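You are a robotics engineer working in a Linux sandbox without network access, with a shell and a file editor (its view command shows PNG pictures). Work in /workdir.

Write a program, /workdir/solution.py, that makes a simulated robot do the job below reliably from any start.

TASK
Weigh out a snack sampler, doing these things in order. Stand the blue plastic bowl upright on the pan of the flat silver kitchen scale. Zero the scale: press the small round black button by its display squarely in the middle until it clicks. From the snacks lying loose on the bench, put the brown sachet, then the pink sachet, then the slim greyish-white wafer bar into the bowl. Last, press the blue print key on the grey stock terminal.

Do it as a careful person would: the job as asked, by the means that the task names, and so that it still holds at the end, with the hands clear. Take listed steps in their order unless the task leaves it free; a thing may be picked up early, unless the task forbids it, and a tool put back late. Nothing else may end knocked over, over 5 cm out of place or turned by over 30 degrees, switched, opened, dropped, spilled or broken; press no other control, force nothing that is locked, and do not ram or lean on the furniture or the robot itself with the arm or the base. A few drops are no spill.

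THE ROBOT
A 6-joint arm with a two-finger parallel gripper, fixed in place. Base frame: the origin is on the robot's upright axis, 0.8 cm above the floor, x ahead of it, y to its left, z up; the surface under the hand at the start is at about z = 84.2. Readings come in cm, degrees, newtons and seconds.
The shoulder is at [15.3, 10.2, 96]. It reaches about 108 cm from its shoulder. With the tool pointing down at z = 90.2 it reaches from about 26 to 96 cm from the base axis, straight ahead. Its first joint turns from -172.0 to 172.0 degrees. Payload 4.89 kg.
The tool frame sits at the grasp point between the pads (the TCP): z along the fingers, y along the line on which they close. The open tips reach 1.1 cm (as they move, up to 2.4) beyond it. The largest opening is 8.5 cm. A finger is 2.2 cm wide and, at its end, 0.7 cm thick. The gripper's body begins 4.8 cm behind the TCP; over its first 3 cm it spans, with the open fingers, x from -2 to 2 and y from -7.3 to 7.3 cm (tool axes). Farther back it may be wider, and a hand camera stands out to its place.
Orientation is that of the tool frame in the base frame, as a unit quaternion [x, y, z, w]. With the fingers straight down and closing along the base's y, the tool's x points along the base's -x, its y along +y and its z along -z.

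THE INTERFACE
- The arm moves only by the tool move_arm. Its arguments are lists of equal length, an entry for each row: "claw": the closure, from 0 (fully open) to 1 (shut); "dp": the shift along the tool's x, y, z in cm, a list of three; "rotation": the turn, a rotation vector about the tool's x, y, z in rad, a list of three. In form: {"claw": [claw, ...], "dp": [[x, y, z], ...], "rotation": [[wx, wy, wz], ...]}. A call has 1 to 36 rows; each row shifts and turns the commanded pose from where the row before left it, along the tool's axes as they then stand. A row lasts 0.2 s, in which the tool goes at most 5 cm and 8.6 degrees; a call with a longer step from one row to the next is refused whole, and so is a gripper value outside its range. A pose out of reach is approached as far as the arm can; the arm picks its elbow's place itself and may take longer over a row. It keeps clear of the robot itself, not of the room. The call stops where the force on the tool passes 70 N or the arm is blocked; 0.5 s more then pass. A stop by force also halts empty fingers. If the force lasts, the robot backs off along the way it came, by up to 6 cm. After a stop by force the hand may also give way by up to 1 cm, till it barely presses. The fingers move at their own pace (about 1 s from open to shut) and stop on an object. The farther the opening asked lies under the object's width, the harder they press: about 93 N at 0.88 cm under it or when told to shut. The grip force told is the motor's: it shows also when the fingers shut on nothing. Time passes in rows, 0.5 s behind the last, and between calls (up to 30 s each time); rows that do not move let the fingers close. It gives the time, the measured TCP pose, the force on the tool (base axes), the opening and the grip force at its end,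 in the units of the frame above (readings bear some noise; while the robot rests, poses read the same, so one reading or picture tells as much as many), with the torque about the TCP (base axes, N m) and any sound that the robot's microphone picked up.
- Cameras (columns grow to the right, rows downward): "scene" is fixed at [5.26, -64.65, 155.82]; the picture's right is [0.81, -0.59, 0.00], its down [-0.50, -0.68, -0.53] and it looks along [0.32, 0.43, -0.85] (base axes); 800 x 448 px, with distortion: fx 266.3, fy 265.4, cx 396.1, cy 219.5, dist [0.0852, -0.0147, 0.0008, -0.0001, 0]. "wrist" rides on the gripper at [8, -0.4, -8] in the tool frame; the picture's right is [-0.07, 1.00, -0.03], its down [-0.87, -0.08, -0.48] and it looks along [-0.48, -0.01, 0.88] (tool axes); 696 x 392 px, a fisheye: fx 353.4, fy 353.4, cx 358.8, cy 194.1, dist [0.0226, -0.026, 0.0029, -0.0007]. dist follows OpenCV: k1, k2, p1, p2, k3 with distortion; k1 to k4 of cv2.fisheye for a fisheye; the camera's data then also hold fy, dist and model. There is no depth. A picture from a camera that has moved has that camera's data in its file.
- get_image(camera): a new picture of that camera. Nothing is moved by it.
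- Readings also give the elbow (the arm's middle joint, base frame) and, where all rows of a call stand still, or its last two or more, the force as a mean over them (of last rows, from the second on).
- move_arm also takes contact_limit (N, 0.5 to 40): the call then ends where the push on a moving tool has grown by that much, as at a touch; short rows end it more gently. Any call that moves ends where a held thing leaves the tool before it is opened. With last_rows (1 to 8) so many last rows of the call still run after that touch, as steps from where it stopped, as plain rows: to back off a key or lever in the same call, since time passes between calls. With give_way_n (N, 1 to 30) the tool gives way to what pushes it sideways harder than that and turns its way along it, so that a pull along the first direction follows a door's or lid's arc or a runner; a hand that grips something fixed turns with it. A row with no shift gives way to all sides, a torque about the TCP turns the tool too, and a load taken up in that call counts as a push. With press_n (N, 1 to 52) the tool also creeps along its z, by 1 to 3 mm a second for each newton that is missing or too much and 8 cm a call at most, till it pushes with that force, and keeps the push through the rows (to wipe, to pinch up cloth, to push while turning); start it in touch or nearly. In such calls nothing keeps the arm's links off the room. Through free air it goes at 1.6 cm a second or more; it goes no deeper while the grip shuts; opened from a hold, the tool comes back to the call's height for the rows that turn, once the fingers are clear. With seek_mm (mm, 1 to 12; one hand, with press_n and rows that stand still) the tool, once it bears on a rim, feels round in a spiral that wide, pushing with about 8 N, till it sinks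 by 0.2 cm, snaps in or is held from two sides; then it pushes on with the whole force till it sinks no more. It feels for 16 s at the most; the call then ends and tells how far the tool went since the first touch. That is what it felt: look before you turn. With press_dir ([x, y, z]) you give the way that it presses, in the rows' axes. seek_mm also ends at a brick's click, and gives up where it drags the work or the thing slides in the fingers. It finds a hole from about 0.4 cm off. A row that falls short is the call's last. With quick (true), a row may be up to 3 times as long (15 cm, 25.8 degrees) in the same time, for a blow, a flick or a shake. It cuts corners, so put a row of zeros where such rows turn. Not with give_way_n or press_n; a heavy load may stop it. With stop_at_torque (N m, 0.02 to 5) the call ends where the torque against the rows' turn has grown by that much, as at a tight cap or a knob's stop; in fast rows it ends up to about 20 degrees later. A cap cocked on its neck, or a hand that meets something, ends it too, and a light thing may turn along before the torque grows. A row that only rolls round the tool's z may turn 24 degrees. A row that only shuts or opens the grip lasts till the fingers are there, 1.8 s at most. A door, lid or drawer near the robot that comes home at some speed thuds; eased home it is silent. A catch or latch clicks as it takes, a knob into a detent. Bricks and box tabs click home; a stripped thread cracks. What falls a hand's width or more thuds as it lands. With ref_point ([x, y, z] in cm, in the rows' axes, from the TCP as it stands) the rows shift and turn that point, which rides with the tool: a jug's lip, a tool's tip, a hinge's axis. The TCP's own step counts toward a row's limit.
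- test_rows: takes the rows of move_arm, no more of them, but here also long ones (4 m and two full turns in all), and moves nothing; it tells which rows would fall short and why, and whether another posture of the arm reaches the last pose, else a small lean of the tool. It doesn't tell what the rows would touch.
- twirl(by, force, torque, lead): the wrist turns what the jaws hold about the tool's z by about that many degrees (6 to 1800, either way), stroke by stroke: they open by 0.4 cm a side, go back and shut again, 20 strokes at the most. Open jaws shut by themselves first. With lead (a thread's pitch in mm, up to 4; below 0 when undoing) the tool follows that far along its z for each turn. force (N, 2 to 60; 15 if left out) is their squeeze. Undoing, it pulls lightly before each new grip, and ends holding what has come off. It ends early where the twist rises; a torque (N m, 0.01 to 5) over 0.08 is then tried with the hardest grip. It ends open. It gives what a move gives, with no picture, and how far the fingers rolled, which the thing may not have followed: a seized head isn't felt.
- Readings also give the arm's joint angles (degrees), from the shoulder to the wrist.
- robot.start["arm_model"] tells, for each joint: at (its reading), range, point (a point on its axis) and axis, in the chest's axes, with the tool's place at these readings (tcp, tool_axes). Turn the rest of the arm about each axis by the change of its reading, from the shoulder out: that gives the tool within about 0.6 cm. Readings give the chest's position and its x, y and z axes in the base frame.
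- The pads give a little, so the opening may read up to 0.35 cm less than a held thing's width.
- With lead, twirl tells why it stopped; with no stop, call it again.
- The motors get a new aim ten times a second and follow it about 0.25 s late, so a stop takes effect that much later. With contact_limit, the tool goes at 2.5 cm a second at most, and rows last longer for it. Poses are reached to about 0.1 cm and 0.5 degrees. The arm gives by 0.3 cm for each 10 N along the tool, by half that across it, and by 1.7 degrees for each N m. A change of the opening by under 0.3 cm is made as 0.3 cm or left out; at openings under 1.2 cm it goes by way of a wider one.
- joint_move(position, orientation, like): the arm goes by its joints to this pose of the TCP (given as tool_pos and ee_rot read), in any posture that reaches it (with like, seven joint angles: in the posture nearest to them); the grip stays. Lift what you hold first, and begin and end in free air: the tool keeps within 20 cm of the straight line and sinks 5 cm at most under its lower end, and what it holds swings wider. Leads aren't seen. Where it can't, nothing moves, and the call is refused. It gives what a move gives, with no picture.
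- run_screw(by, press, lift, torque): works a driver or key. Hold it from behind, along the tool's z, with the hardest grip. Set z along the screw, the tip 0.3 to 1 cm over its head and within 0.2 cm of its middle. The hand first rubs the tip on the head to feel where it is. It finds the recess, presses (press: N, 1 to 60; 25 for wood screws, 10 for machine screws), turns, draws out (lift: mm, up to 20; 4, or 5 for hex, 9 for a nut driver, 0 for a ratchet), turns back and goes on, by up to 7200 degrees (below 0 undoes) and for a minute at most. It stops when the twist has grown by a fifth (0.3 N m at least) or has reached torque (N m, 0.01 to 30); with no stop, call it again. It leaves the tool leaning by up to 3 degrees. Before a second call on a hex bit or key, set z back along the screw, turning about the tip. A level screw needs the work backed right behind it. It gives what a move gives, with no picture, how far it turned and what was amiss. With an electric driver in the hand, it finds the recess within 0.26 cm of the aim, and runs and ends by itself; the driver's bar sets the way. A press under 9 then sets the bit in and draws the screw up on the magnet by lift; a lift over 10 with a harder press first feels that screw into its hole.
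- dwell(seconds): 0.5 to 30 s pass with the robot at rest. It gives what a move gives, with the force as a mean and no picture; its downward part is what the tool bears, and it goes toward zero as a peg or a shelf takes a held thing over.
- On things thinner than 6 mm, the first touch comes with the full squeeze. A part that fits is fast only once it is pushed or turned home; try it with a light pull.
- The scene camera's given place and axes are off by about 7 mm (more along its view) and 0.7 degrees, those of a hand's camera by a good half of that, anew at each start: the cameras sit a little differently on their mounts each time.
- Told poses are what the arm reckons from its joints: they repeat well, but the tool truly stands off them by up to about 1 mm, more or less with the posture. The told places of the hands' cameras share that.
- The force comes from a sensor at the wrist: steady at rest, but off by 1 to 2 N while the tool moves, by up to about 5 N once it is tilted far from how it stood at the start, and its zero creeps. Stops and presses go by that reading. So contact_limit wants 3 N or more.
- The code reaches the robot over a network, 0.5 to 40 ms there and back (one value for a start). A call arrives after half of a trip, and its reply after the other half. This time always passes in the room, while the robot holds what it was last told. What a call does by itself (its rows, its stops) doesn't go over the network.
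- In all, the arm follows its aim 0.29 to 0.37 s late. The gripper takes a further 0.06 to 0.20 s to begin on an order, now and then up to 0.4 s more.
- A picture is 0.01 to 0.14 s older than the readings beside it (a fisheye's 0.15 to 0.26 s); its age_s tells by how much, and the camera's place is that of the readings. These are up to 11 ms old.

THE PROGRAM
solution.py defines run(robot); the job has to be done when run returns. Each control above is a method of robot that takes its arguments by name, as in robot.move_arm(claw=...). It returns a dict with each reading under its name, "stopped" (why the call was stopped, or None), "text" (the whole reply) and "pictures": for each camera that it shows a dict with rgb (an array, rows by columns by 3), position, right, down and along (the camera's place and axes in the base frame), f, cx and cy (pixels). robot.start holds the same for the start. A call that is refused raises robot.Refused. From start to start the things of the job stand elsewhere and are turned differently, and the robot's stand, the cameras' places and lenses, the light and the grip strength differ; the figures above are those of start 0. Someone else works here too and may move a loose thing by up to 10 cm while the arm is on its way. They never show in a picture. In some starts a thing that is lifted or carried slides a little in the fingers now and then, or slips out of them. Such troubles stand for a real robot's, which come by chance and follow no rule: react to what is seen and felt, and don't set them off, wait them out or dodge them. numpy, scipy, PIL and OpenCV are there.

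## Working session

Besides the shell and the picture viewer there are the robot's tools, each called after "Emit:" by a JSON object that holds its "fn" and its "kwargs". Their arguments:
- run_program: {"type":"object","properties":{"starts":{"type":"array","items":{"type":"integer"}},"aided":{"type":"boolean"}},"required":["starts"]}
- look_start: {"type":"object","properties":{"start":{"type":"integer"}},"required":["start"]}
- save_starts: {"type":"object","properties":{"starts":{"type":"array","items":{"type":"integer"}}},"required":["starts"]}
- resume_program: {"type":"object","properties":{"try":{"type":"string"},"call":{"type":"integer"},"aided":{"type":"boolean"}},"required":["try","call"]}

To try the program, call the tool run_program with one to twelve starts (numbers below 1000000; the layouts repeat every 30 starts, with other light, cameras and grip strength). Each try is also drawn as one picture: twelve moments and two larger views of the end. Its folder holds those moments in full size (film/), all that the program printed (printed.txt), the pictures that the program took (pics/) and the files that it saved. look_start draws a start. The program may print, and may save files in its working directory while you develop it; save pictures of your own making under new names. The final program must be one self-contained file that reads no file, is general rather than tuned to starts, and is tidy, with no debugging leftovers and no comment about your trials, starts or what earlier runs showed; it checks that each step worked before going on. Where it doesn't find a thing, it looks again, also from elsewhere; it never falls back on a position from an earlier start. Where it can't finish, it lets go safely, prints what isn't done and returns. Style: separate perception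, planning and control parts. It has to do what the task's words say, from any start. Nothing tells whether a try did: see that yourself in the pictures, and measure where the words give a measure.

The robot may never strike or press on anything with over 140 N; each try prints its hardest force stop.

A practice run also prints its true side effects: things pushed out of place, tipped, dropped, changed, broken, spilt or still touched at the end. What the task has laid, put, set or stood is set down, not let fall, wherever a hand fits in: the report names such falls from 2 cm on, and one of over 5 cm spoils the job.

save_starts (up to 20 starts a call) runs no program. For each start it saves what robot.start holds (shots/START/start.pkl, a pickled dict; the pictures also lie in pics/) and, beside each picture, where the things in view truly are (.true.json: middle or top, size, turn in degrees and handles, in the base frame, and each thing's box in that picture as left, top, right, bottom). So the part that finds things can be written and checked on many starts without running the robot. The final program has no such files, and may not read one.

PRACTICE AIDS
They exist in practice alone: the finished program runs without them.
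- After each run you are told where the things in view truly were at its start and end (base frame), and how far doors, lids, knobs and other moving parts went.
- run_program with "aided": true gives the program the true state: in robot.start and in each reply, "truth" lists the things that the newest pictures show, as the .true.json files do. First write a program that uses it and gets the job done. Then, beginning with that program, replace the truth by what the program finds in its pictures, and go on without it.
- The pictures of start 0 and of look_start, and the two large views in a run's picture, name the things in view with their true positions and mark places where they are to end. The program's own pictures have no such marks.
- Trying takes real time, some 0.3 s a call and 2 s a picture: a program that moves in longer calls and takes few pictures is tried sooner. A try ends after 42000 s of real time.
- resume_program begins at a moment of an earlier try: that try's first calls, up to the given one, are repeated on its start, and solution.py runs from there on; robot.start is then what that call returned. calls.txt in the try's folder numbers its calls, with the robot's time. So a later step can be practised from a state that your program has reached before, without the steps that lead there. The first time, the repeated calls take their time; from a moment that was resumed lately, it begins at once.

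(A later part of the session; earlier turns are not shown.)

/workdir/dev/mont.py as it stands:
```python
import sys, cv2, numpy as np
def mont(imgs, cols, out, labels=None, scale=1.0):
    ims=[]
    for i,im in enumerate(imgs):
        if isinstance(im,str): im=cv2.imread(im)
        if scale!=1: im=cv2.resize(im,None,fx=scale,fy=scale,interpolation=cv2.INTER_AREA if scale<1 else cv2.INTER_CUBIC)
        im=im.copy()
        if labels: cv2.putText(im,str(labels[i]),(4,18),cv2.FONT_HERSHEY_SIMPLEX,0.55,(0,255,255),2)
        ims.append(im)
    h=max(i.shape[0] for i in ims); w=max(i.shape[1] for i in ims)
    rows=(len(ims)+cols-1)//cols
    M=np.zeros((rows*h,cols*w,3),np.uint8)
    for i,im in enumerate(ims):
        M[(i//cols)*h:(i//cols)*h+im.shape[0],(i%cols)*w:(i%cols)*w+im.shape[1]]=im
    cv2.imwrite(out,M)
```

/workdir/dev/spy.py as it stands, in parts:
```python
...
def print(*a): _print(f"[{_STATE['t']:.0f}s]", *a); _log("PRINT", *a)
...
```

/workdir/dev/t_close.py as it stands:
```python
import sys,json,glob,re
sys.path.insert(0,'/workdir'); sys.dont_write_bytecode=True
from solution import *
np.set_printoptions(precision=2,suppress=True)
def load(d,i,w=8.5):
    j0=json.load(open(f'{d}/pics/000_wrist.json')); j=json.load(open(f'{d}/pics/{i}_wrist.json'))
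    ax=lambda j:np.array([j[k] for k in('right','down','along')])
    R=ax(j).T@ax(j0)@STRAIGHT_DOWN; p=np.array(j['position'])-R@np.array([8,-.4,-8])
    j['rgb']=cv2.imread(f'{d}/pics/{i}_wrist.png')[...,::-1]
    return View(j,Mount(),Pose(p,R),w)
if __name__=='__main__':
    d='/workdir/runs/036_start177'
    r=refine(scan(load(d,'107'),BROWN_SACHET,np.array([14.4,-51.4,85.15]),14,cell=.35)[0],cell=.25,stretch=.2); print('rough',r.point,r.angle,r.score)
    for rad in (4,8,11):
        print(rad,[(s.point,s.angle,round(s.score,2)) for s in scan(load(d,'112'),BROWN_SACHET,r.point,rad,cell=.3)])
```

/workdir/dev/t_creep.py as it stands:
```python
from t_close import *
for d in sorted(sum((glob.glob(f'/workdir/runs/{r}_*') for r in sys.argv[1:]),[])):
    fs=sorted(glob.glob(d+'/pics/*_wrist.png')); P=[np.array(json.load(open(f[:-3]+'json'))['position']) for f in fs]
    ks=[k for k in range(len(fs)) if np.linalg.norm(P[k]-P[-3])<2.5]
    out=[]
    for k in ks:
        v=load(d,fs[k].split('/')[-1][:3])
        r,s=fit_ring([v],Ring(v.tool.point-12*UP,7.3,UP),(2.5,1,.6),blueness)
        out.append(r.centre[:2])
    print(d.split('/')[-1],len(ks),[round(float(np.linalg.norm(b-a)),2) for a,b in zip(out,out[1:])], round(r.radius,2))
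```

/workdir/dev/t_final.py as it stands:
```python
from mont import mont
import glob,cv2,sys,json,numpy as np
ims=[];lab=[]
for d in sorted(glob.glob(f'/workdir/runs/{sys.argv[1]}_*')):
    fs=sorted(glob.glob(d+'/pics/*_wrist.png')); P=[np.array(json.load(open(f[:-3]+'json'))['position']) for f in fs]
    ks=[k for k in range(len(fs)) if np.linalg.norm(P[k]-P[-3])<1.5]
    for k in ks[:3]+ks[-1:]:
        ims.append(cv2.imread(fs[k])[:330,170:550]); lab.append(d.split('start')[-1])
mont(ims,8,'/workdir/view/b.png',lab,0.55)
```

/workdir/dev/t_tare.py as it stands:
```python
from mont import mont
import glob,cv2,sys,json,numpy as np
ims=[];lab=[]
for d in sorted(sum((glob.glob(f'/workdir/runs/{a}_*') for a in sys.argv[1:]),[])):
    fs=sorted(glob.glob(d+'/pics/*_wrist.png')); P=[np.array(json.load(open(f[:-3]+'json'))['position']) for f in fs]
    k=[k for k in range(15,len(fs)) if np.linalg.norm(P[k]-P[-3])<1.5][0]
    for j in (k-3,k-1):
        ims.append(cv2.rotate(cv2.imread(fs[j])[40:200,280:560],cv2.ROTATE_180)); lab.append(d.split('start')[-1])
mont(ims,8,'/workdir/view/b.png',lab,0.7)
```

Emit:
{"fn": "run_program", "kwargs": {"starts": [237,238,239,240,241,242,243,244,245,246,247,248]}}

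```text
start 237: the program ran to its end; ended at 348 s after 270 calls; force stops 0; side effects: none; picture: runs/056_start237/film.png
truly, at the start (base frame, cm): plastic bowl middle [56.5, -10.5, 87.3], turned 42.0 degrees; kitchen scale pan top [42.5, -37.1, 86.0], turned -134.0 degrees; kitchen scale tare button middle [31.2, -33.8, 86.1], slid to -0.0 (shut 0.0, open 0.2); cocoa biscuit sachet middle [14.4, -51.4, 85.1], turned -34.0 degrees; sugar cracker sachet middle [79.0, 18.5, 85.1], turned 85.0 degrees; coconut wafer bar middle [71.5, -0.6, 85.1], turned 37.0 degrees; print key middle [79.6, -41.8, 88.5], slid to -0.0 (shut 0.0, open 0.3); kitchen scale middle [41.2, -35.9, 85.1], turned -134.0 degrees; scanner trigger middle [49.8, -61.4, 87.5], slid to -0.0 (shut 0.0, open 0.4); barcode scanner middle [48.8, -59.7, 87.5], turned -172.0 degrees; checked cloth middle [68.4, -32.9, 86.3], its own corners [[75.0, -41.2, 84.5], [63.3, -41.7, 84.6], [59.1, -24.0, 84.5], [79.9, -33.6, 88.6]], 36% lying open; chocolate wafer box middle [32.5, -68.6, 85.8], turned 174.0 degrees
truly, at the end (base frame, cm): plastic bowl middle [42.4, -37.2, 89.1], turned 42.0 degrees; kitchen scale pan top [42.5, -37.1, 86.0], turned -134.0 degrees; kitchen scale tare button middle [31.2, -33.8, 86.1], slid to -0.0 (shut 0.0, open 0.2); cocoa biscuit sachet middle [42.4, -37.2, 88.2]; sugar cracker sachet middle [42.4, -37.0, 89.5]; coconut wafer bar middle [42.4, -37.1, 91.0]; print key middle [79.6, -41.8, 88.5], slid to -0.0 (shut 0.0, open 0.3); save key middle [82.7, -38.2, 88.5], slid to -0.0 (shut 0.0, open 0.3); plus key middle [84.1, -42.7, 88.5], slid to -0.0 (shut 0.0, open 0.3); minus key middle [87.4, -38.9, 88.5], slid to -0.0 (shut 0.0, open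 0.3); clear key middle [85.8, -34.5, 88.5], slid to -0.0 (shut 0.0, open 0.3); terminal mode slider middle [87.6, -46.5, 89.0], slid to 0.0 (shut 0.0, open 1.6); stock terminal middle [86.8, -45.7, 90.0], turned -131.0 degrees; terminal power switch middle [92.0, -41.3, 89.0], slid to 1.6 (shut 0.0, open 1.6); checked cloth middle [68.4, -32.9, 86.3], its own corners [[75.0, -41.2, 84.5], [63.3, -41.7, 84.6], [59.1, -24.0, 84.5], [79.9, -33.6, 88.6]], 36% lying open; printer lid middle [101.6, -36.9, 93.9], turned to -0.0 degrees (shut 0.0, open 105.0)
truly, parts that move: kitchen scale tare button slides from 0 (shut) to 2 (open) mm: -0 at the start, -0 to 1.2 on the way, -0 at the end; print key slides from 0 (shut) to 3 (open) mm: -0 at the start, -0 to 2.3 on the way, -0 at the end; scanner trigger slides from 0 (shut) to 4 (open) mm: -0 at the start, -0 to -0 on the way, -0 at the end; plus key slides from 0 (shut) to 3 (open) mm: -0 at the start, -0 to -0 on the way, -0 at the end; save key slides from 0 (shut) to 3 (open) mm: -0 at the start, -0 to -0 on the way, -0 at the end; terminal mode slider slides from 0 (shut) to 16 (open) mm: 0 at the start, 0 to 0 on the way, 0 at the end; minus key slides from 0 (shut) to 3 (open) mm: -0 at the start, -0 to -0 on the way, -0 at the end; clear key slides from 0 (shut) to 3 (open) mm: -0 at the start, -0 to -0 on the way, -0 at the end
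All steps are done.

start 238: the program ran to its end; ended at 262 s after 193 calls; force stops 0; side effects: none; picture: runs/056_start238/film.png
truly, at the start (base frame, cm): plastic bowl middle [43.9, -25.6, 88.6], turned -72.0 degrees; kitchen scale pan top [34.2, -46.9, 87.3], turned -141.0 degrees; kitchen scale tare button middle [23.4, -42.3, 87.4], slid to -0.0 (shut 0.0, open 0.2); cocoa biscuit sachet middle [10.7, -55.3, 86.3], turned -116.0 degrees; sugar cracker sachet middle [79.5, -0.7, 86.3], turned 176.0 degrees; coconut wafer bar middle [66.8, -12.1, 86.4], turned -46.0 degrees; print key middle [71.5, -57.0, 89.8], slid to -0.0 (shut 0.0, open 0.3); vanilla wafer box middle [74.4, -28.5, 87.1], turned -168.0 degrees
truly, at the end (base frame, cm): plastic bowl middle [34.0, -46.5, 90.4], turned -69.0 degrees; kitchen scale tare button middle [23.4, -42.3, 87.4], slid to -0.0 (shut 0.0, open 0.2); cocoa biscuit sachet middle [33.9, -46.4, 89.4]; sugar cracker sachet middle [34.1, -46.4, 90.7]; coconut wafer bar middle [33.9, -46.5, 92.2]; print key middle [71.5, -57.0, 89.8], slid to -0.0 (shut 0.0, open 0.3); save key middle [75.0, -53.8, 89.8], slid to -0.0 (shut 0.0, open 0.3); plus key middle [75.9, -58.4, 89.8], slid to -0.0 (shut 0.0, open 0.3); minus key middle [79.6, -55.0, 89.8], slid to -0.0 (shut 0.0, open 0.3); clear key middle [78.6, -50.5, 89.8], slid to -0.0 (shut 0.0, open 0.3); terminal mode slider middle [78.8, -62.6, 90.2], slid to 0.0 (shut 0.0, open 1.6); stock terminal middle [78.2, -61.7, 91.2], turned -138.0 degrees; checked cloth middle [61.5, -46.7, 87.5], its own corners [[67.0, -55.8, 85.8], [55.4, -54.9, 85.9], [53.3, -36.8, 85.8], [72.7, -48.8, 89.9]], 36% lying open; terminal power switch middle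 [83.9, -58.0, 90.2], slid to 1.6 (shut 0.0, open 1.6); printer lid middle [93.9, -54.7, 95.1], turned to -0.0 degrees (shut 0.0, open 105.0); stock terminal plug middle [89.1, -75.9, 102.5], turned -138.0 degrees
truly, parts that move: kitchen scale tare button slides from 0 (shut) to 2 (open) mm: -0 at the start, -0 to 0.4 on the way, -0 at the end; print key slides from 0 (shut) to 3 (open) mm: -0 at the start, -0 to 2.9 on the way, -0 at the end; scanner trigger slides from 0 (shut) to 4 (open) mm: -0 at the start, -0 to -0 on the way, -0 at the end; top bench drawer slides from 0 (shut) to 495 (open) mm: 0 at the start, 0 to 0 on the way, 0 at the end; save key slides from 0 (shut) to 3 (open) mm: -0 at the start, -0 to -0 on the way, -0 at the end; clear key slides from 0 (shut) to 3 (open) mm: -0 at the start, -0 to -0 on the way, -0 at the end; plus key slides from 0 (shut) to 3 (open) mm: -0 at the start, -0 to -0 on the way, -0 at the end; ink pad lid turns from 0 (shut) to 170 (open) degrees: -0 at the start, -0 to -0 on the way, -0 at the end
All steps are done.

start 239: the program ran to its end; ended at 266 s after 193 calls; force stops 0; side effects: none; picture: runs/056_start239/film.png
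truly, at the start (base frame, cm): plastic bowl middle [40.9, 22.3, 88.6], turned -94.0 degrees; kitchen scale pan top [52.9, -5.5, 87.3], turned -97.0 degrees; kitchen scale tare button middle [41.9, -9.8, 87.4], slid to -0.0 (shut 0.0, open 0.2); cocoa biscuit sachet middle [35.9, -38.2, 86.3], turned 16.0 degrees; sugar cracker sachet middle [45.4, 71.8, 86.3], turned 50.0 degrees; coconut wafer bar middle [57.3, 50.2, 86.4], turned -49.0 degrees; print key middle [86.8, 12.0, 89.8], slid to -0.0 (shut 0.0, open 0.3); vanilla wafer box middle [73.0, 34.2, 87.1], turned -67.0 degrees; checked cloth middle [72.5, 12.8, 87.5], its own corners [[82.7, 9.9, 85.8], [73.5, 2.7, 85.9], [59.8, 14.5, 85.8], [82.2, 18.9, 89.9]], 36% lying open; clear key middle [87.6, 21.6, 89.8], slid to -0.0 (shut 0.0, open 0.3); save key middle [87.2, 16.8, 89.8], slid to -0.0 (shut 0.0, open 0.3); kitchen scale middle [51.1, -5.3, 86.4], turned -97.0 degrees; stock card middle [74.1, 51.5, 85.5], turned 179.0 degrees; minus key middle [91.4, 19.0, 89.8], slid to -0.0 (shut 0.0, open 0.3)
truly, at the end (base frame, cm): plastic bowl middle [52.6, -5.3, 90.4], turned -93.0 degrees; kitchen scale pan top [52.9, -5.5, 87.3], turned -97.0 degrees; kitchen scale tare button middle [41.9, -9.8, 87.4], slid to -0.0 (shut 0.0, open 0.2); cocoa biscuit sachet middle [52.6, -5.3, 89.4]; sugar cracker sachet middle [52.4, -5.3, 90.7]; coconut wafer bar middle [52.6, -5.4, 92.4]; print key middle [86.8, 12.0, 89.8], slid to -0.0 (shut 0.0, open 0.3); plus key middle [91.0, 14.0, 89.8], slid to -0.0 (shut 0.0, open 0.3); save key middle [87.2, 16.8, 89.8], slid to -0.0 (shut 0.0, open 0.3); minus key middle [91.4, 19.0, 89.8], slid to -0.0 (shut 0.0, open 0.3); terminal mode slider middle [96.0, 12.9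, 90.2], slid to 0.0 (shut 0.0, open 1.6); clear key middle [87.6, 21.6, 89.8], slid to -0.0 (shut 0.0, open 0.3); stock terminal middle [94.9, 13.2, 91.2], turned -95.0 degrees; terminal power switch middle [96.6, 19.7, 90.2], slid to 1.6 (shut 0.0, open 1.6); checked cloth middle [72.5, 12.8, 87.5], its own corners [[82.7, 9.9, 85.8], [73.5, 2.7, 85.9], [59.8, 14.5, 85.8], [82.2, 18.9, 89.9]], 36% lying open; printer lid middle [101.8, 28.9, 95.1], turned to -0.0 degrees (shut 0.0, open 105.0)
truly, parts that move: kitchen scale tare button slides from 0 (shut) to 2 (open) mm: -0 at the start, -0 to 1.7 on the way, -0 at the end; print key slides from 0 (shut) to 3 (open) mm: -0 at the start, -0 to 3 on the way, -0 at the end; clear key slides from 0 (shut) to 3 (open) mm: -0 at the start, -0 to -0 on the way, -0 at the end; save key slides from 0 (shut) to 3 (open) mm: -0 at the start, -0 to -0 on the way, -0 at the end; minus key slides from 0 (shut) to 3 (open) mm: -0 at the start, -0 to -0 on the way, -0 at the end; plus key slides from 0 (shut) to 3 (open) mm: -0 at the start, -0 to -0 on the way, -0 at the end; terminal mode slider slides from 0 (shut) to 16 (open) mm: 0 at the start, 0 to 0 on the way, 0 at the end; terminal power switch slides from 0 (shut) to 16 (open) mm: 16 at the start, 16 to 16 on the way, 16 at the end
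All steps are done.

start 240: the program ran to its end; ended at 252 s after 193 calls; force stops 0; side effects: none; picture: runs/056_start240/film.png
truly, at the start (base frame, cm): plastic bowl middle [48.7, -7.2, 87.2], turned -127.0 degrees; kitchen scale pan top [40.3, -40.9, 86.0], turned -132.0 degrees; kitchen scale tare button middle [28.9, -38.1, 86.1], slid to -0.0 (shut 0.0, open 0.2); cocoa biscuit sachet middle [16.3, -68.9, 85.0], turned 121.0 degrees; sugar cracker sachet middle [66.6, 10.7, 85.0], turned 36.0 degrees; coconut wafer bar middle [60.0, -12.6, 85.1], turned -59.0 degrees; print key middle [77.9, -44.6, 88.5], slid to -0.0 (shut 0.0, open 0.3); kitchen scale middle [39.0, -39.7, 85.1], turned -132.0 degrees
truly, at the end (base frame, cm): plastic bowl middle [40.4, -40.5, 89.0], turned -131.0 degrees; kitchen scale pan top [40.3, -40.9, 86.0], turned -132.0 degrees; kitchen scale tare button middle [28.9, -38.1, 86.1], slid to -0.0 (shut 0.0, open 0.2); cocoa biscuit sachet middle [40.2, -40.1, 88.1]; sugar cracker sachet middle [40.4, -40.5, 89.4]; coconut wafer bar middle [40.3, -40.4, 90.9]; print key middle [77.9, -44.6, 88.5], slid to -0.0 (shut 0.0, open 0.3); save key middle [80.9, -40.8, 88.5], slid to -0.0 (shut 0.0, open 0.3); plus key middle [82.5, -45.3, 88.5], slid to -0.0 (shut 0.0, open 0.3); minus key middle [85.6, -41.4, 88.5], slid to -0.0 (shut 0.0, open 0.3); clear key middle [83.9, -37.1, 88.5], slid to -0.0 (shut 0.0, open 0.3); terminal mode slider middle [86.0, -49.0, 88.9], slid to 0.0 (shut 0.0, open 1.6); stock terminal middle [85.3, -48.1, 89.9], turned -129.0 degrees; terminal power switch middle [90.3, -43.6, 88.9], slid to 1.6 (shut 0.0, open 1.6); checked cloth middle [66.4, -36.0, 86.2],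 its own corners [[73.3, -44.1, 84.4], [61.7, -45.0, 84.5], [56.8, -27.5, 84.4], [77.9, -36.3, 88.6]], 36% lying open; printer lid middle [99.8, -38.8, 93.8], turned to -0.0 degrees (shut 0.0, open 105.0)
truly, parts that move: kitchen scale tare button slides from 0 (shut) to 2 (open) mm: -0 at the start, -0 to 0.2 on the way, -0 at the end; print key slides from 0 (shut) to 3 (open) mm: -0 at the start, -0 to 3 on the way, -0 at the end; scanner trigger slides from 0 (shut) to 4 (open) mm: -0 at the start, -0 to -0 on the way, -0 at the end; top bench drawer slides from 0 (shut) to 495 (open) mm: 0 at the start, 0 to 0 on the way, 0 at the end; save key slides from 0 (shut) to 3 (open) mm: -0 at the start, -0 to -0 on the way, -0 at the end; plus key slides from 0 (shut) to 3 (open) mm: -0 at the start, -0 to -0 on the way, -0 at the end; clear key slides from 0 (shut) to 3 (open) mm: -0 at the start, -0 to -0 on the way, -0 at the end; ink pad lid turns from 0 (shut) to 170 (open) degrees: -0 at the start, -0 to -0 on the way, -0 at the end
All steps are done.

start 241: the program ran to its end; ended at 267 s after 202 calls; force stops 0; side effects: none; picture: runs/056_start241/film.png
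truly, at the start (base frame, cm): plastic bowl middle [54.2, -11.3, 87.4], turned -21.0 degrees; kitchen scale pan top [42.4, -37.1, 86.1], turned -137.0 degrees; kitchen scale tare button middle [31.3, -33.1, 86.2], slid to -0.0 (shut 0.0, open 0.2); cocoa biscuit sachet middle [11.7, -63.7, 85.2], turned -125.0 degrees; sugar cracker sachet middle [80.4, 24.8, 85.2], turned -55.0 degrees; coconut wafer bar middle [59.0, 2.4, 85.2], turned -156.0 degrees; print key middle [80.2, -43.5, 88.6], slid to -0.0 (shut 0.0, open 0.3); kitchen scale middle [41.1, -35.7, 85.2], turned -137.0 degrees; checked cloth middle [69.4, -34.1, 86.4], its own corners [[75.6, -42.7, 84.6], [64.0, -42.7, 84.7], [60.4, -24.9, 84.6], [80.8, -35.2, 88.7]], 36% lying open; scanner trigger middle [48.6, -60.4, 87.6], slid to -0.0 (shut 0.0, open 0.4)
truly, at the end (base frame, cm): plastic bowl middle [42.6, -37.2, 89.2], turned -25.0 degrees; cocoa biscuit sachet middle [42.6, -37.1, 88.3]; sugar cracker sachet middle [42.7, -37.2, 89.5]; coconut wafer bar middle [42.6, -37.2, 91.2]; print key middle [80.2, -43.5, 88.6], slid to -0.0 (shut 0.0, open 0.3); save key middle [83.5, -39.9, 88.6], slid to -0.0 (shut 0.0, open 0.3); plus key middle [84.7, -44.5, 88.6], slid to -0.0 (shut 0.0, open 0.3); minus key middle [88.1, -40.8, 88.6], slid to -0.0 (shut 0.0, open 0.3); clear key middle [86.7, -36.4, 88.6], slid to -0.0 (shut 0.0, open 0.3); terminal mode slider middle [88.0, -48.4, 89.1], slid to 0.0 (shut 0.0, open 1.6); stock terminal middle [87.3, -47.5, 90.1], turned -133.0 degrees; checked cloth middle [69.4, -34.1, 86.4], its own corners [[75.6, -42.7, 84.6], [64.0, -42.7, 84.7], [60.4, -24.9, 84.6], [80.8, -35.2, 88.7]], 36% lying open; terminal power switch middle [92.7, -43.4, 89.1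], slid to 1.6 (shut 0.0, open 1.6); foot charging pin middle [70.0, -55.5, 86.3], slid to -0.0 (shut 0.0, open 0.3); printer lid middle [102.4, -39.3, 94.0], turned to -0.0 degrees (shut 0.0, open 105.0); stock terminal plug middle [99.4, -60.7, 101.3], turned -133.0 degrees
truly, parts that move: kitchen scale tare button slides from 0 (shut) to 2 (open) mm: -0 at the start, -0 to 1.3 on the way, -0 at the end; print key slides from 0 (shut) to 3 (open) mm: -0 at the start, -0 to 3 on the way, -0 at the end; scanner trigger slides from 0 (shut) to 4 (open) mm: -0 at the start, -0 to -0 on the way, -0 at the end; top bench drawer slides from 0 (shut) to 495 (open) mm: 0 at the start, 0 to 0 on the way, 0 at the end; save key slides from 0 (shut) to 3 (open) mm: -0 at the start, -0 to -0 on the way, -0 at the end; clear key slides from 0 (shut) to 3 (open) mm: -0 at the start, -0 to -0 on the way, -0 at the end; plus key slides from 0 (shut) to 3 (open) mm: -0 at the start, -0 to -0 on the way, -0 at the end; minus key slides from 0 (shut) to 3 (open) mm: -0 at the start, -0 to -0 on the way, -0 at the end
Setback while trying to put the pink sachet into the bowl: the pink sachet isn't where it was seen
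All steps are done.

start 242: the program ran to its end; ended at 256 s after 193 calls; force stops 0; side effects: none; picture: runs/056_start242/film.png
truly, at the start (base frame, cm): plastic bowl middle [52.7, -15.7, 88.6], turned 40.0 degrees; kitchen scale pan top [35.6, -38.1, 87.3], turned -138.0 degrees; kitchen scale tare button middle [24.6, -34.0, 87.4], slid to -0.0 (shut 0.0, open 0.2); cocoa biscuit sachet middle [9.4, -51.6, 86.4], turned -7.0 degrees; sugar cracker sachet middle [82.6, 17.0, 86.4], turned -39.0 degrees; coconut wafer bar middle [80.1, -6.0, 86.4], turned 124.0 degrees; print key middle [71.8, -48.8, 89.8], slid to -0.0 (shut 0.0, open 0.3)
truly, at the end (base frame, cm): plastic bowl middle [36.7, -38.5, 90.4], turned 45.0 degrees; kitchen scale tare button middle [24.6, -34.0, 87.4], slid to -0.0 (shut 0.0, open 0.2); cocoa biscuit sachet middle [36.7, -38.6, 89.5]; sugar cracker sachet middle [37.2, -38.5, 90.8]; coconut wafer bar middle [36.7, -38.5, 92.4]; print key middle [71.8, -48.8, 89.8], slid to -0.0 (shut 0.0, open 0.3); plus key middle [76.2, -50.3, 89.8], slid to -0.0 (shut 0.0, open 0.3); save key middle [75.3, -45.6, 89.8], slid to -0.0 (shut 0.0, open 0.3); minus key middle [79.9, -46.9, 89.8], slid to -0.0 (shut 0.0, open 0.3); terminal mode slider middle [79.1, -54.5, 90.3], slid to 0.0 (shut 0.0, open 1.6); clear key middle [78.9, -42.4, 89.8], slid to -0.0 (shut 0.0, open 0.3); stock terminal middle [78.5, -53.6, 91.3], turned -138.0 degrees; terminal power switch middle [84.2, -49.9, 90.3], slid to 1.6 (shut 0.0, open 1.6); checked cloth middle [61.9, -38.5, 87.6], its own corners [[67.3, -47.6, 85.8], [55.7, -46.6, 85.9], [53.8, -28.5, 85.8], [73.1, -40.7, 89.9]], 36% lying open; foot charging pin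 middle [60.4, -59.8, 87.5], slid to -0.0 (shut 0.0, open 0.3); printer lid middle [94.2, -46.7, 95.2], turned to -0.0 degrees (shut 0.0, open 105.0)
truly, parts that move: kitchen scale tare button slides from 0 (shut) to 2 (open) mm: -0 at the start, -0 to 0.5 on the way, -0 at the end; print key slides from 0 (shut) to 3 (open) mm: -0 at the start, -0 to 2.1 on the way, -0 at the end; scanner trigger slides from 0 (shut) to 4 (open) mm: -0 at the start, -0 to -0 on the way, -0 at the end; top bench drawer slides from 0 (shut) to 495 (open) mm: 0 at the start, 0 to 0 on the way, 0 at the end; save key slides from 0 (shut) to 3 (open) mm: -0 at the start, -0 to -0 on the way, -0 at the end; clear key slides from 0 (shut) to 3 (open) mm: -0 at the start, -0 to -0 on the way, -0 at the end; plus key slides from 0 (shut) to 3 (open) mm: -0 at the start, -0 to -0 on the way, -0 at the end; minus key slides from 0 (shut) to 3 (open) mm: -0 at the start, -0 to -0 on the way, -0 at the end
All steps are done.

start 243: the program ran to its end; ended at 243 s after 193 calls; force stops 0; side effects: none; picture: runs/056_start243/film.png
truly, at the start (base frame, cm): plastic bowl middle [45.2, -17.6, 87.4], turned 96.0 degrees; kitchen scale pan top [37.9, -39.7, 86.1], turned -134.0 degrees; kitchen scale tare button middle [26.6, -36.4, 86.2], slid to -0.0 (shut 0.0, open 0.2); cocoa biscuit sachet middle [7.9, -56.0, 85.1], turned -61.0 degrees; sugar cracker sachet middle [91.3, 14.3, 85.1], turned -53.0 degrees; coconut wafer bar middle [58.5, -3.3, 85.2], turned 60.0 degrees; print key middle [74.9, -47.0, 88.6], slid to -0.0 (shut 0.0, open 0.3); kitchen scale middle [36.6, -38.5, 85.2], turned -134.0 degrees; checked cloth middle [64.1, -37.5, 86.3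], its own corners [[70.3, -46.1, 84.6], [58.6, -46.1, 84.7], [55.2, -28.2, 84.6], [75.5, -38.7, 88.7]], 36% lying open; scanner trigger middle [48.2, -63.1, 87.6], slid to -0.0 (shut 0.0, open 0.4); barcode scanner middle [46.4, -62.2, 87.6], turned -140.0 degrees
truly, at the end (base frame, cm): plastic bowl middle [38.1, -39.8, 89.2], turned 95.0 degrees; kitchen scale pan top [37.9, -39.7, 86.1], turned -134.0 degrees; kitchen scale tare button middle [26.6, -36.4, 86.2], slid to -0.0 (shut 0.0, open 0.2); cocoa biscuit sachet middle [38.1, -39.9, 88.2]; sugar cracker sachet middle [38.0, -40.3, 89.7]; coconut wafer bar middle [38.0, -39.7, 91.1]; print key middle [74.9, -47.0, 88.6], slid to -0.0 (shut 0.0, open 0.3); save key middle [78.1, -43.5, 88.6], slid to -0.0 (shut 0.0, open 0.3); plus key middle [79.3, -48.1, 88.6], slid to -0.0 (shut 0.0, open 0.3); minus key middle [82.8, -44.4, 88.6], slid to -0.0 (shut 0.0, open 0.3); terminal mode slider middle [82.6, -52.1, 89.0], slid to 0.0 (shut 0.0, open 1.6); clear key middle [81.4, -40.0, 88.6], slid to -0.0 (shut 0.0, open 0.3); stock terminal middle [81.9, -51.2, 90.0], turned -133.0 degrees; terminal power switch middle [87.3, -47.0, 89.0], slid to 1.6 (shut 0.0, open 1.6); checked cloth middle [64.1, -37.5, 86.3], its own corners [[70.3, -46.1, 84.6], [58.6, -46.1, 84.7], [55.2, -28.2, 84.6], [75.5, -38.7, 88.7]], 36% lying open; printer lid middle [97.1, -43.1, 93.9], turned to -0.0 degrees (shut 0.0, open 105.0)
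truly, parts that move: kitchen scale tare button slides from 0 (shut) to 2 (open) mm: -0 at the start, -0 to 1 on the way, -0 at the end; print key slides from 0 (shut) to 3 (open) mm: -0 at the start, -0 to 3 on the way, -0 at the end; scanner trigger slides from 0 (shut) to 4 (open) mm: -0 at the start, -0 to -0 on the way, -0 at the end; top bench drawer slides from 0 (shut) to 495 (open) mm: 0 at the start, 0 to 0 on the way, 0 at the end; save key slides from 0 (shut) to 3 (open) mm: -0 at the start, -0 to -0 on the way, -0 at the end; clear key slides from 0 (shut) to 3 (open) mm: -0 at the start, -0 to -0 on the way, -0 at the end; plus key slides from 0 (shut) to 3 (open) mm: -0 at the start, -0 to -0 on the way, -0 at the end; minus key slides from 0 (shut) to 3 (open) mm: -0 at the start, -0 to -0 on the way, -0 at the end
All steps are done.

start 244: the program ran to its end; ended at 259 s after 193 calls; force stops 0; side effects: none; picture: runs/056_start244/film.png
truly, at the start (base frame, cm): plastic bowl middle [54.4, -5.9, 87.5], turned -73.0 degrees; kitchen scale pan top [38.7, -37.5, 86.3], turned -137.0 degrees; kitchen scale tare button middle [27.5, -33.7, 86.4], slid to -0.0 (shut 0.0, open 0.2); cocoa biscuit sachet middle [7.9, -59.6, 85.3], turned -113.0 degrees; sugar cracker sachet middle [85.3, 11.1, 85.3], turned 166.0 degrees; coconut wafer bar middle [67.9, 6.9, 85.4], turned -42.0 degrees; print key middle [75.3, -45.5, 88.8], slid to -0.0 (shut 0.0, open 0.3); kitchen scale middle [37.4, -36.2, 85.4], turned -137.0 degrees; checked cloth middle [64.9, -35.5, 86.5], its own corners [[70.7, -44.4, 84.8], [59.1, -43.8, 84.8], [56.5, -25.9, 84.8], [76.3, -37.2, 88.9]], 36% lying open; scanner trigger middle [38.5, -60.5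, 87.8], slid to -0.0 (shut 0.0, open 0.4); barcode scanner middle [37.3, -58.9, 87.8], turned -165.0 degrees; save key middle [78.7, -42.1, 88.8], slid to -0.0 (shut 0.0, open 0.3); plus key middle [79.7, -46.7, 88.8], slid to -0.0 (shut 0.0, open 0.3)
truly, at the end (base frame, cm): plastic bowl middle [38.5, -37.3, 89.3], turned -76.0 degrees; kitchen scale tare button middle [27.5, -33.7, 86.4], slid to -0.0 (shut 0.0, open 0.2); cocoa biscuit sachet middle [38.3, -37.2, 88.4]; sugar cracker sachet middle [38.5, -37.2, 89.7]; coconut wafer bar middle [38.5, -37.3, 91.4]; print key middle [75.3, -45.5, 88.8], slid to -0.0 (shut 0.0, open 0.3); plus key middle [79.7, -46.7, 88.8], slid to -0.0 (shut 0.0, open 0.3); save key middle [78.7, -42.1, 88.8], slid to -0.0 (shut 0.0, open 0.3); minus key middle [83.3, -43.2, 88.8], slid to -0.0 (shut 0.0, open 0.3); terminal mode slider middle [82.8, -50.9, 89.2], slid to 0.0 (shut 0.0, open 1.6); clear key middle [82.1, -38.8, 88.8], slid to -0.0 (shut 0.0, open 0.3); stock terminal middle [82.1, -49.9, 90.2], turned -136.0 degrees; terminal power switch middle [87.7, -46.0, 89.2], slid to 1.6 (shut 0.0, open 1.6); checked cloth middle [64.9, -35.5, 86.5], its own corners [[70.7, -44.4, 84.8], [59.1, -43.8, 84.8], [56.5, -25.9, 84.8], [76.3, -37.2, 88.9]], 36% lying open; printer lid middle [97.6, -42.5, 94.1], turned to -0.0 degrees (shut 0.0, open 105.0); stock terminal plug middle [93.5, -63.7, 101.5], turned -136.0 degrees
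truly, parts that move: kitchen scale tare button slides from 0 (shut) to 2 (open) mm: -0 at the start, -0 to 0.9 on the way, -0 at the end; print key slides from 0 (shut) to 3 (open) mm: -0 at the start, -0 to 2.6 on the way, -0 at the end; scanner trigger slides from 0 (shut) to 4 (open) mm: -0 at the start, -0 to -0 on the way, -0 at the end; save key slides from 0 (shut) to 3 (open) mm: -0 at the start, -0 to -0 on the way, -0 at the end; plus key slides from 0 (shut) to 3 (open) mm: -0 at the start, -0 to -0 on the way, -0 at the end; top bench drawer slides from 0 (shut) to 495 (open) mm: 0 at the start, 0 to 0 on the way, 0 at the end; clear key slides from 0 (shut) to 3 (open) mm: -0 at the start, -0 to -0 on the way, -0 at the end; minus key slides from 0 (shut) to 3 (open) mm: -0 at the start, -0 to -0 on the way, -0 at the end
All steps are done.

start 245: the program ran to its end; ended at 245 s after 193 calls; force stops 0; side effects: none; picture: runs/056_start245/film.png
truly, at the start (base frame, cm): plastic bowl middle [42.9, -21.4, 87.6], turned -24.0 degrees; kitchen scale pan top [36.3, -42.1, 86.3], turned -132.0 degrees; kitchen scale tare button middle [24.9, -39.3, 86.4], slid to -0.0 (shut 0.0, open 0.2); cocoa biscuit sachet middle [16.0, -49.8, 85.3], turned 69.0 degrees; sugar cracker sachet middle [92.0, 5.4, 85.3], turned 31.0 degrees; coconut wafer bar middle [53.9, -4.0, 85.4], turned 31.0 degrees; print key middle [73.6, -48.5, 88.8], slid to -0.0 (shut 0.0, open 0.3); kitchen scale middle [35.0, -40.9, 85.4], turned -132.0 degrees
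truly, at the end (base frame, cm): plastic bowl middle [36.4, -42.0, 89.4], turned -23.0 degrees; kitchen scale pan top [36.3, -42.1, 86.3], turned -132.0 degrees; kitchen scale tare button middle [24.9, -39.3, 86.4], slid to -0.0 (shut 0.0, open 0.2); cocoa biscuit sachet middle [36.4, -42.1, 88.4]; sugar cracker sachet middle [36.3, -41.8, 89.8]; coconut wafer bar middle [36.4, -42.0, 91.4]; print key middle [73.6, -48.5, 88.8], slid to -0.0 (shut 0.0, open 0.3); plus key middle [78.1, -49.4, 88.8], slid to -0.0 (shut 0.0, open 0.3); save key middle [76.8, -44.9, 88.8], slid to -0.0 (shut 0.0, open 0.3); minus key middle [81.5, -45.7, 88.8], slid to -0.0 (shut 0.0, open 0.3); terminal mode slider middle [81.5, -53.3, 89.2], slid to 0.0 (shut 0.0, open 1.6); clear key middle [80.0, -41.3, 88.8], slid to -0.0 (shut 0.0, open 0.3); stock terminal middle [80.8, -52.5, 90.2], turned -132.0 degrees; terminal power switch middle [86.1, -48.2, 89.2], slid to 1.6 (shut 0.0, open 1.6); checked cloth middle [62.6, -39.2, 86.5], its own corners [[69.0, -47.7, 84.8], [57.4, -48.0, 84.9], [53.5, -30.2, 84.8], [74.1, -40.2, 88.9]], 36% lying open; printer lid middle [95.7, -44.0, 94.1], turned to -0.0 degrees (shut 0.0, open 105.0)
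truly, parts that move: kitchen scale tare button slides from 0 (shut) to 2 (open) mm: -0 at the start, -0 to 2 on the way, -0 at the end; print key slides from 0 (shut) to 3 (open) mm: -0 at the start, -0 to 2.9 on the way, -0 at the end; scanner trigger slides from 0 (shut) to 4 (open) mm: -0 at the start, -0 to -0 on the way, -0 at the end; top bench drawer slides from 0 (shut) to 495 (open) mm: 0 at the start, 0 to 0 on the way, 0 at the end; save key slides from 0 (shut) to 3 (open) mm: -0 at the start, -0 to -0 on the way, -0 at the end; clear key slides from 0 (shut) to 3 (open) mm: -0 at the start, -0 to -0 on the way, -0 at the end; plus key slides from 0 (shut) to 3 (open) mm: -0 at the start, -0 to -0 on the way, -0 at the end; minus key slides from 0 (shut) to 3 (open) mm: -0 at the start, -0 to -0 on the way, -0 at the end
All steps are done.

start 246: the program ran to its end; ended at 265 s after 193 calls; force stops 0; side effects: none; picture: runs/056_start246/film.png
truly, at the start (base frame, cm): plastic bowl middle [46.3, -20.1, 88.5], turned 44.0 degrees; kitchen scale pan top [41.0, -41.3, 87.2], turned -130.0 degrees; kitchen scale tare button middle [29.5, -38.7, 87.3], slid to -0.0 (shut 0.0, open 0.2); cocoa biscuit sachet middle [12.2, -59.4, 86.3], turned 162.0 degrees; sugar cracker sachet middle [79.0, 14.3, 86.3], turned -164.0 degrees; coconut wafer bar middle [65.5, -12.3, 86.3], turned 161.0 degrees; print key middle [78.1, -47.2, 89.7], slid to -0.0 (shut 0.0, open 0.3); kitchen scale middle [39.6, -40.1, 86.3], turned -130.0 degrees; scanner trigger middle [48.0, -63.8, 88.7], slid to -0.0 (shut 0.0, open 0.4); barcode scanner middle [46.1, -64.4, 88.7], turned -97.0 degrees; checked cloth middle [67.2, -37.9, 87.5],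 its own corners [[73.5, -46.4, 85.7], [61.9, -46.5, 85.8], [58.2, -28.7, 85.7], [78.6, -38.9, 89.8]], 36% lying open; chocolate wafer box middle [26.6, -74.0, 87.0], turned -115.0 degrees
truly, at the end (base frame, cm): plastic bowl middle [41.3, -41.2, 90.3], turned 44.0 degrees; cocoa biscuit sachet middle [41.2, -41.0, 89.4]; sugar cracker sachet middle [42.2, -41.1, 90.7]; coconut wafer bar middle [41.3, -41.1, 92.4]; print key middle [78.1, -47.2, 89.7], slid to -0.0 (shut 0.0, open 0.3); save key middle [81.3, -43.7, 89.7], slid to -0.0 (shut 0.0, open 0.3); plus key middle [82.6, -48.2, 89.7], slid to -0.0 (shut 0.0, open 0.3); minus key middle [86.0, -44.5, 89.7], slid to -0.0 (shut 0.0, open 0.3); clear key middle [84.6, -40.1, 89.7], slid to -0.0 (shut 0.0, open 0.3); terminal mode slider middle [85.9, -52.2, 90.2], slid to 0.0 (shut 0.0, open 1.6); stock terminal middle [85.2, -51.3, 91.2], turned -132.0 degrees; checked cloth middle [67.2, -37.9, 87.5], its own corners [[73.5, -46.4, 85.7], [61.9, -46.5, 85.8], [58.2, -28.7, 85.7], [78.6, -38.9, 89.8]], 36% lying open; terminal power switch middle [90.6, -47.1, 90.2], slid to 1.6 (shut 0.0, open 1.6); printer lid middle [100.3, -43.0, 95.1], turned to -0.0 degrees (shut 0.0, open 105.0); stock terminal plug middle [97.3, -64.4, 102.4], turned -132.0 degrees; vanilla wafer box middle [80.6, -21.1, 87.0], turned -118.0 degrees
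truly, parts that move: kitchen scale tare button slides from 0 (shut) to 2 (open) mm: -0 at the start, -0 to 1.2 on the way, -0 at the end; print key slides from 0 (shut) to 3 (open) mm: -0 at the start, -0 to 3 on the way, -0 at the end; scanner trigger slides from 0 (shut) to 4 (open) mm: -0 at the start, -0 to -0 on the way, -0 at the end; top bench drawer slides from 0 (shut) to 495 (open) mm: 0 at the start, 0 to 0 on the way, 0 at the end; save key slides from 0 (shut) to 3 (open) mm: -0 at the start, -0 to -0 on the way, -0 at the end; clear key slides from 0 (shut) to 3 (open) mm: -0 at the start, -0 to -0 on the way, -0 at the end; plus key slides from 0 (shut) to 3 (open) mm: -0 at the start, -0 to -0 on the way, -0 at the end; minus key slides from 0 (shut) to 3 (open) mm: -0 at the start, -0 to -0 on the way, -0 at the end
All steps are done.

start 247: the program ran to its end; ended at 269 s after 193 calls; force stops 0; side effects: none; picture: runs/056_start247/film.png
truly, at the start (base frame, cm): plastic bowl middle [53.6, -24.0, 87.1], turned -91.0 degrees; kitchen scale pan top [37.7, -46.4, 85.8], turned -135.0 degrees; kitchen scale tare button middle [26.5, -42.9, 85.9], slid to -0.0 (shut 0.0, open 0.2); cocoa biscuit sachet middle [16.2, -64.4, 84.9], turned -143.0 degrees; sugar cracker sachet middle [89.5, -0.8, 84.9], turned -132.0 degrees; coconut wafer bar middle [64.5, -2.4, 84.9], turned -26.0 degrees; print key middle [75.1, -55.1, 88.3], slid to -0.0 (shut 0.0, open 0.3)
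truly, at the end (base frame, cm): plastic bowl middle [37.6, -46.0, 88.9], turned -89.0 degrees; sugar cracker sachet middle [37.5, -46.4, 89.3]; coconut wafer bar middle [37.6, -46.2, 90.9]; print key middle [75.1, -55.1, 88.3], slid to -0.0 (shut 0.0, open 0.3); save key middle [78.6, -51.8, 88.3], slid to -0.0 (shut 0.0, open 0.3); plus key middle [79.5, -56.4, 88.3], slid to -0.0 (shut 0.0, open 0.3); minus key middle [83.1, -52.9, 88.3], slid to -0.0 (shut 0.0, open 0.3); clear key middle [82.0, -48.4, 88.3], slid to -0.0 (shut 0.0, open 0.3); terminal mode slider middle [82.6, -60.5, 88.8], slid to 0.0 (shut 0.0, open 1.6); stock terminal middle [82.0, -59.6, 89.8], turned -136.0 degrees; checked cloth middle [64.8, -45.2, 86.1], its own corners [[70.6, -54.1, 84.3], [58.9, -53.5, 84.4], [56.4, -35.5, 84.3], [76.1, -46.9, 88.4]], 36% lying open; printer lid middle [97.5, -52.2, 93.7], turned to -0.0 degrees (shut 0.0, open 105.0); stock terminal plug middle [93.3, -73.4, 101.0], turned -136.0 degrees; stock terminal cord middle [88.4, -73.9, 87.7]; vanilla wafer box middle [79.0, -30.0, 85.6], turned -133.0 degrees; scanner trigger middle [48.0, -69.0, 87.3], slid to -0.0 (shut 0.0, open 0.4)
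truly, parts that move: kitchen scale tare button slides from 0 (shut) to 2 (open) mm: -0 at the start, -0 to 1.6 on the way, -0 at the end; print key slides from 0 (shut) to 3 (open) mm: -0 at the start, -0 to 3 on the way, -0 at the end; scanner trigger slides from 0 (shut) to 4 (open) mm: -0 at the start, -0 to -0 on the way, -0 at the end; top bench drawer slides from 0 (shut) to 495 (open) mm: 0 at the start, 0 to 0 on the way, 0 at the end; save key slides from 0 (shut) to 3 (open) mm: -0 at the start, -0 to -0 on the way, -0 at the end; clear key slides from 0 (shut) to 3 (open) mm: -0 at the start, -0 to -0 on the way, -0 at the end; plus key slides from 0 (shut) to 3 (open) mm: -0 at the start, -0 to -0 on the way, -0 at the end; minus key slides from 0 (shut) to 3 (open) mm: -0 at the start, -0 to -0 on the way, -0 at the end
All steps are done.

start 248: the program ran to its end; ended at 244 s after 196 calls; force stops 0; side effects: none; picture: runs/056_start248/film.png
truly, at the start (base frame, cm): plastic bowl middle [47.1, -19.7, 87.1], turned 83.0 degrees; kitchen scale pan top [33.3, -42.7, 85.8], turned -139.0 degrees; kitchen scale tare button middle [22.3, -38.5, 86.0], slid to -0.0 (shut 0.0, open 0.2); cocoa biscuit sachet middle [0.9, -52.9, 84.9], turned 163.0 degrees; sugar cracker sachet middle [77.0, 13.3, 84.9], turned 151.0 degrees; coconut wafer bar middle [59.4, -13.5, 84.9], turned -124.0 degrees; print key middle [69.9, -54.1, 88.4], slid to -0.0 (shut 0.0, open 0.3); kitchen scale middle [32.1, -41.4, 84.9], turned -139.0 degrees; checked cloth middle [60.1, -43.6, 86.1], its own corners [[65.4, -52.8, 84.3], [53.8, -51.6, 84.4], [52.2, -33.5, 84.3], [71.3, -45.9, 88.5]], 36% lying open
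truly, at the end (base frame, cm): plastic bowl middle [33.5, -42.8, 88.9], turned 84.0 degrees; sugar cracker sachet middle [33.5, -42.7, 89.3]; coconut wafer bar middle [33.5, -42.6, 90.8]; print key middle [69.9, -54.1, 88.4], slid to -0.0 (shut 0.0, open 0.3); save key middle [73.5, -50.9, 88.4], slid to -0.0 (shut 0.0, open 0.3); plus key middle [74.2, -55.6, 88.4], slid to -0.0 (shut 0.0, open 0.3); minus key middle [78.0, -52.3, 88.4], slid to -0.0 (shut 0.0, open 0.3); terminal mode slider middle [77.0, -59.9, 88.8], slid to 0.0 (shut 0.0, open 1.6); clear key middle [77.1, -47.8, 88.4], slid to -0.0 (shut 0.0, open 0.3); stock terminal middle [76.5, -58.9, 89.8], turned -139.0 degrees; terminal power switch middle [82.3, -55.4, 88.8], slid to 1.6 (shut 0.0, open 1.6); checked cloth middle [60.1, -43.6, 86.1], its own corners [[65.4, -52.8, 84.3], [53.8, -51.6, 84.4], [52.2, -33.5, 84.3], [71.3, -45.9, 88.5]], 36% lying open; printer lid middle [92.4, -52.4, 93.7], turned to -0.0 degrees (shut 0.0, open 105.0); stock terminal plug middle [87.0, -73.4, 101.0], turned -139.0 degrees; stock terminal cord middle [82.1, -73.6, 87.7]; vanilla wafer box middle [73.7, -23.9, 85.6], turned 177.0 degrees
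truly, parts that move: kitchen scale tare button slides from 0 (shut) to 2 (open) mm: -0 at the start, -0 to 1.3 on the way, -0 at the end; print key slides from 0 (shut) to 3 (open) mm: -0 at the start, -0 to 1.3 on the way, -0 at the end; scanner trigger slides from 0 (shut) to 4 (open) mm: -0 at the start, -0 to -0 on the way, -0 at the end; top bench drawer slides from 0 (shut) to 495 (open) mm: 0 at the start, 0 to 0 on the way, 0 at the end; save key slides from 0 (shut) to 3 (open) mm: -0 at the start, -0 to -0 on the way, -0 at the end; clear key slides from 0 (shut) to 3 (open) mm: -0 at the start, -0 to -0 on the way, -0 at the end; plus key slides from 0 (shut) to 3 (open) mm: -0 at the start, -0 to -0 on the way, -0 at the end; minus key slides from 0 (shut) to 3 (open) mm: -0 at the start, -0 to -0 on the way, -0 at the end
All steps are done.
```

```bash
cd /workdir/dev && python t_final.py 056 && cp ../view/b.png ../view/final056.png && python t_tare.py 056 && cp ../view/b.png ../view/tare056.png && python t_creep.py 056; cat ../runs/056_start237/calls.txt | awk '{print $4}' | sort | uniq -c
```

```text
056_start237 4 [0.01, 0.01, 0.02] 7.48
056_start238 4 [0.03, 0.03, 0.02] 7.58
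056_start239 4 [0.04, 0.02, 0.03] 7.21
056_start240 4 [0.64, 0.04, 0.03] 7.6
056_start241 4 [0.03, 0.02, 0.03] 7.59
056_start242 4 [0.0, 0.87, 0.04] 7.7
056_start243 4 [0.05, 0.02, 0.04] 7.26
056_start244 4 [0.02, 0.03, 0.02] 7.34
056_start245 4 [0.0, 0.01, 0.02] 7.11
056_start246 4 [0.07, 0.35, 0.01] 7.25
056_start247 4 [0.03, 0.02, 0.04] 7.52
056_start248 4 [0.38, 0.01, 0.04] 7.25
     64 dwell
     61 get_image
    105 move_arm
     40 test_rows
```

View /workdir/view/final056.png

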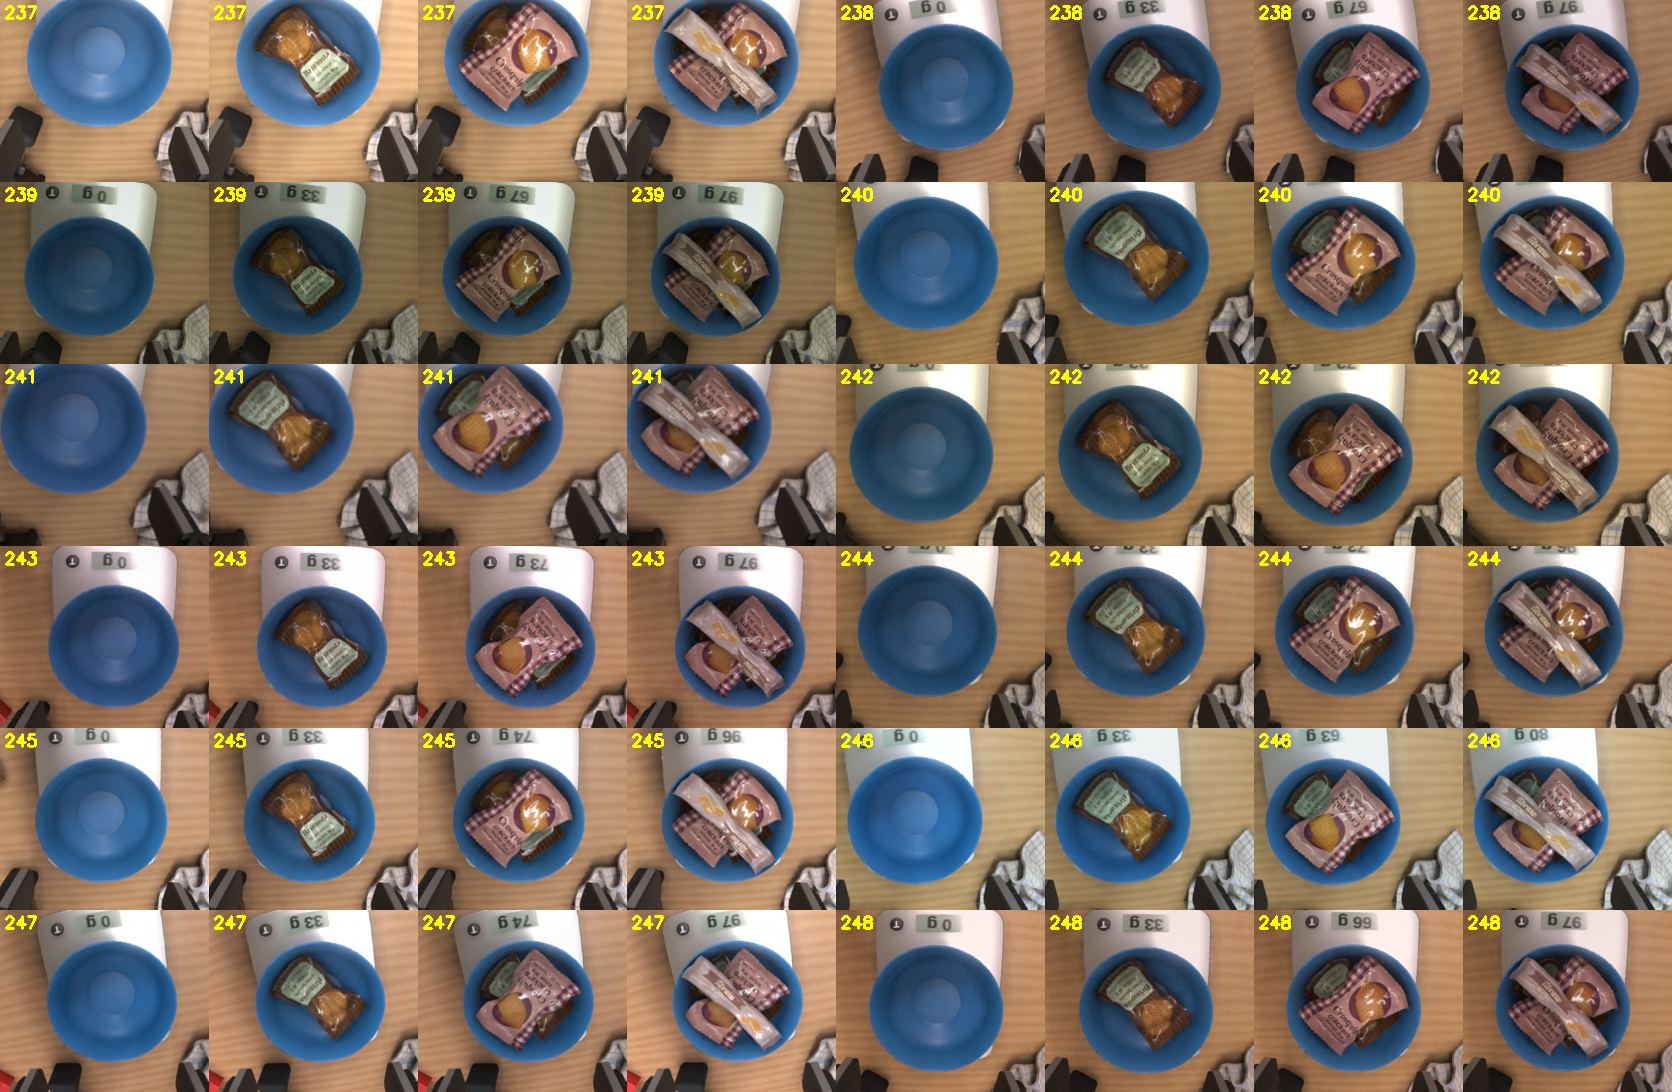

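View /workdir/view/tare056.png

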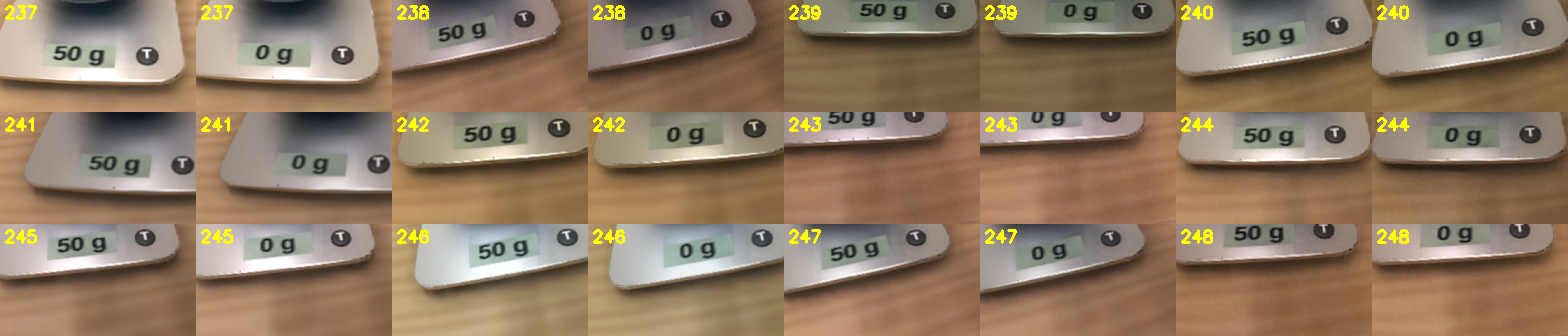

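```bash
cd /workdir/dev && python - <<'E'
from mont import mont
import glob,cv2
fs=sorted(glob.glob('/workdir/runs/056_start237/pics/*.png'))
print(len(fs))
fs=fs[:42]
mont([cv2.resize(cv2.imread(f),(696,392)) for f in fs],6,'/workdir/view/b.png',[f.split('/')[-1][:5] for f in fs],0.42)
E
```

```text
63
```

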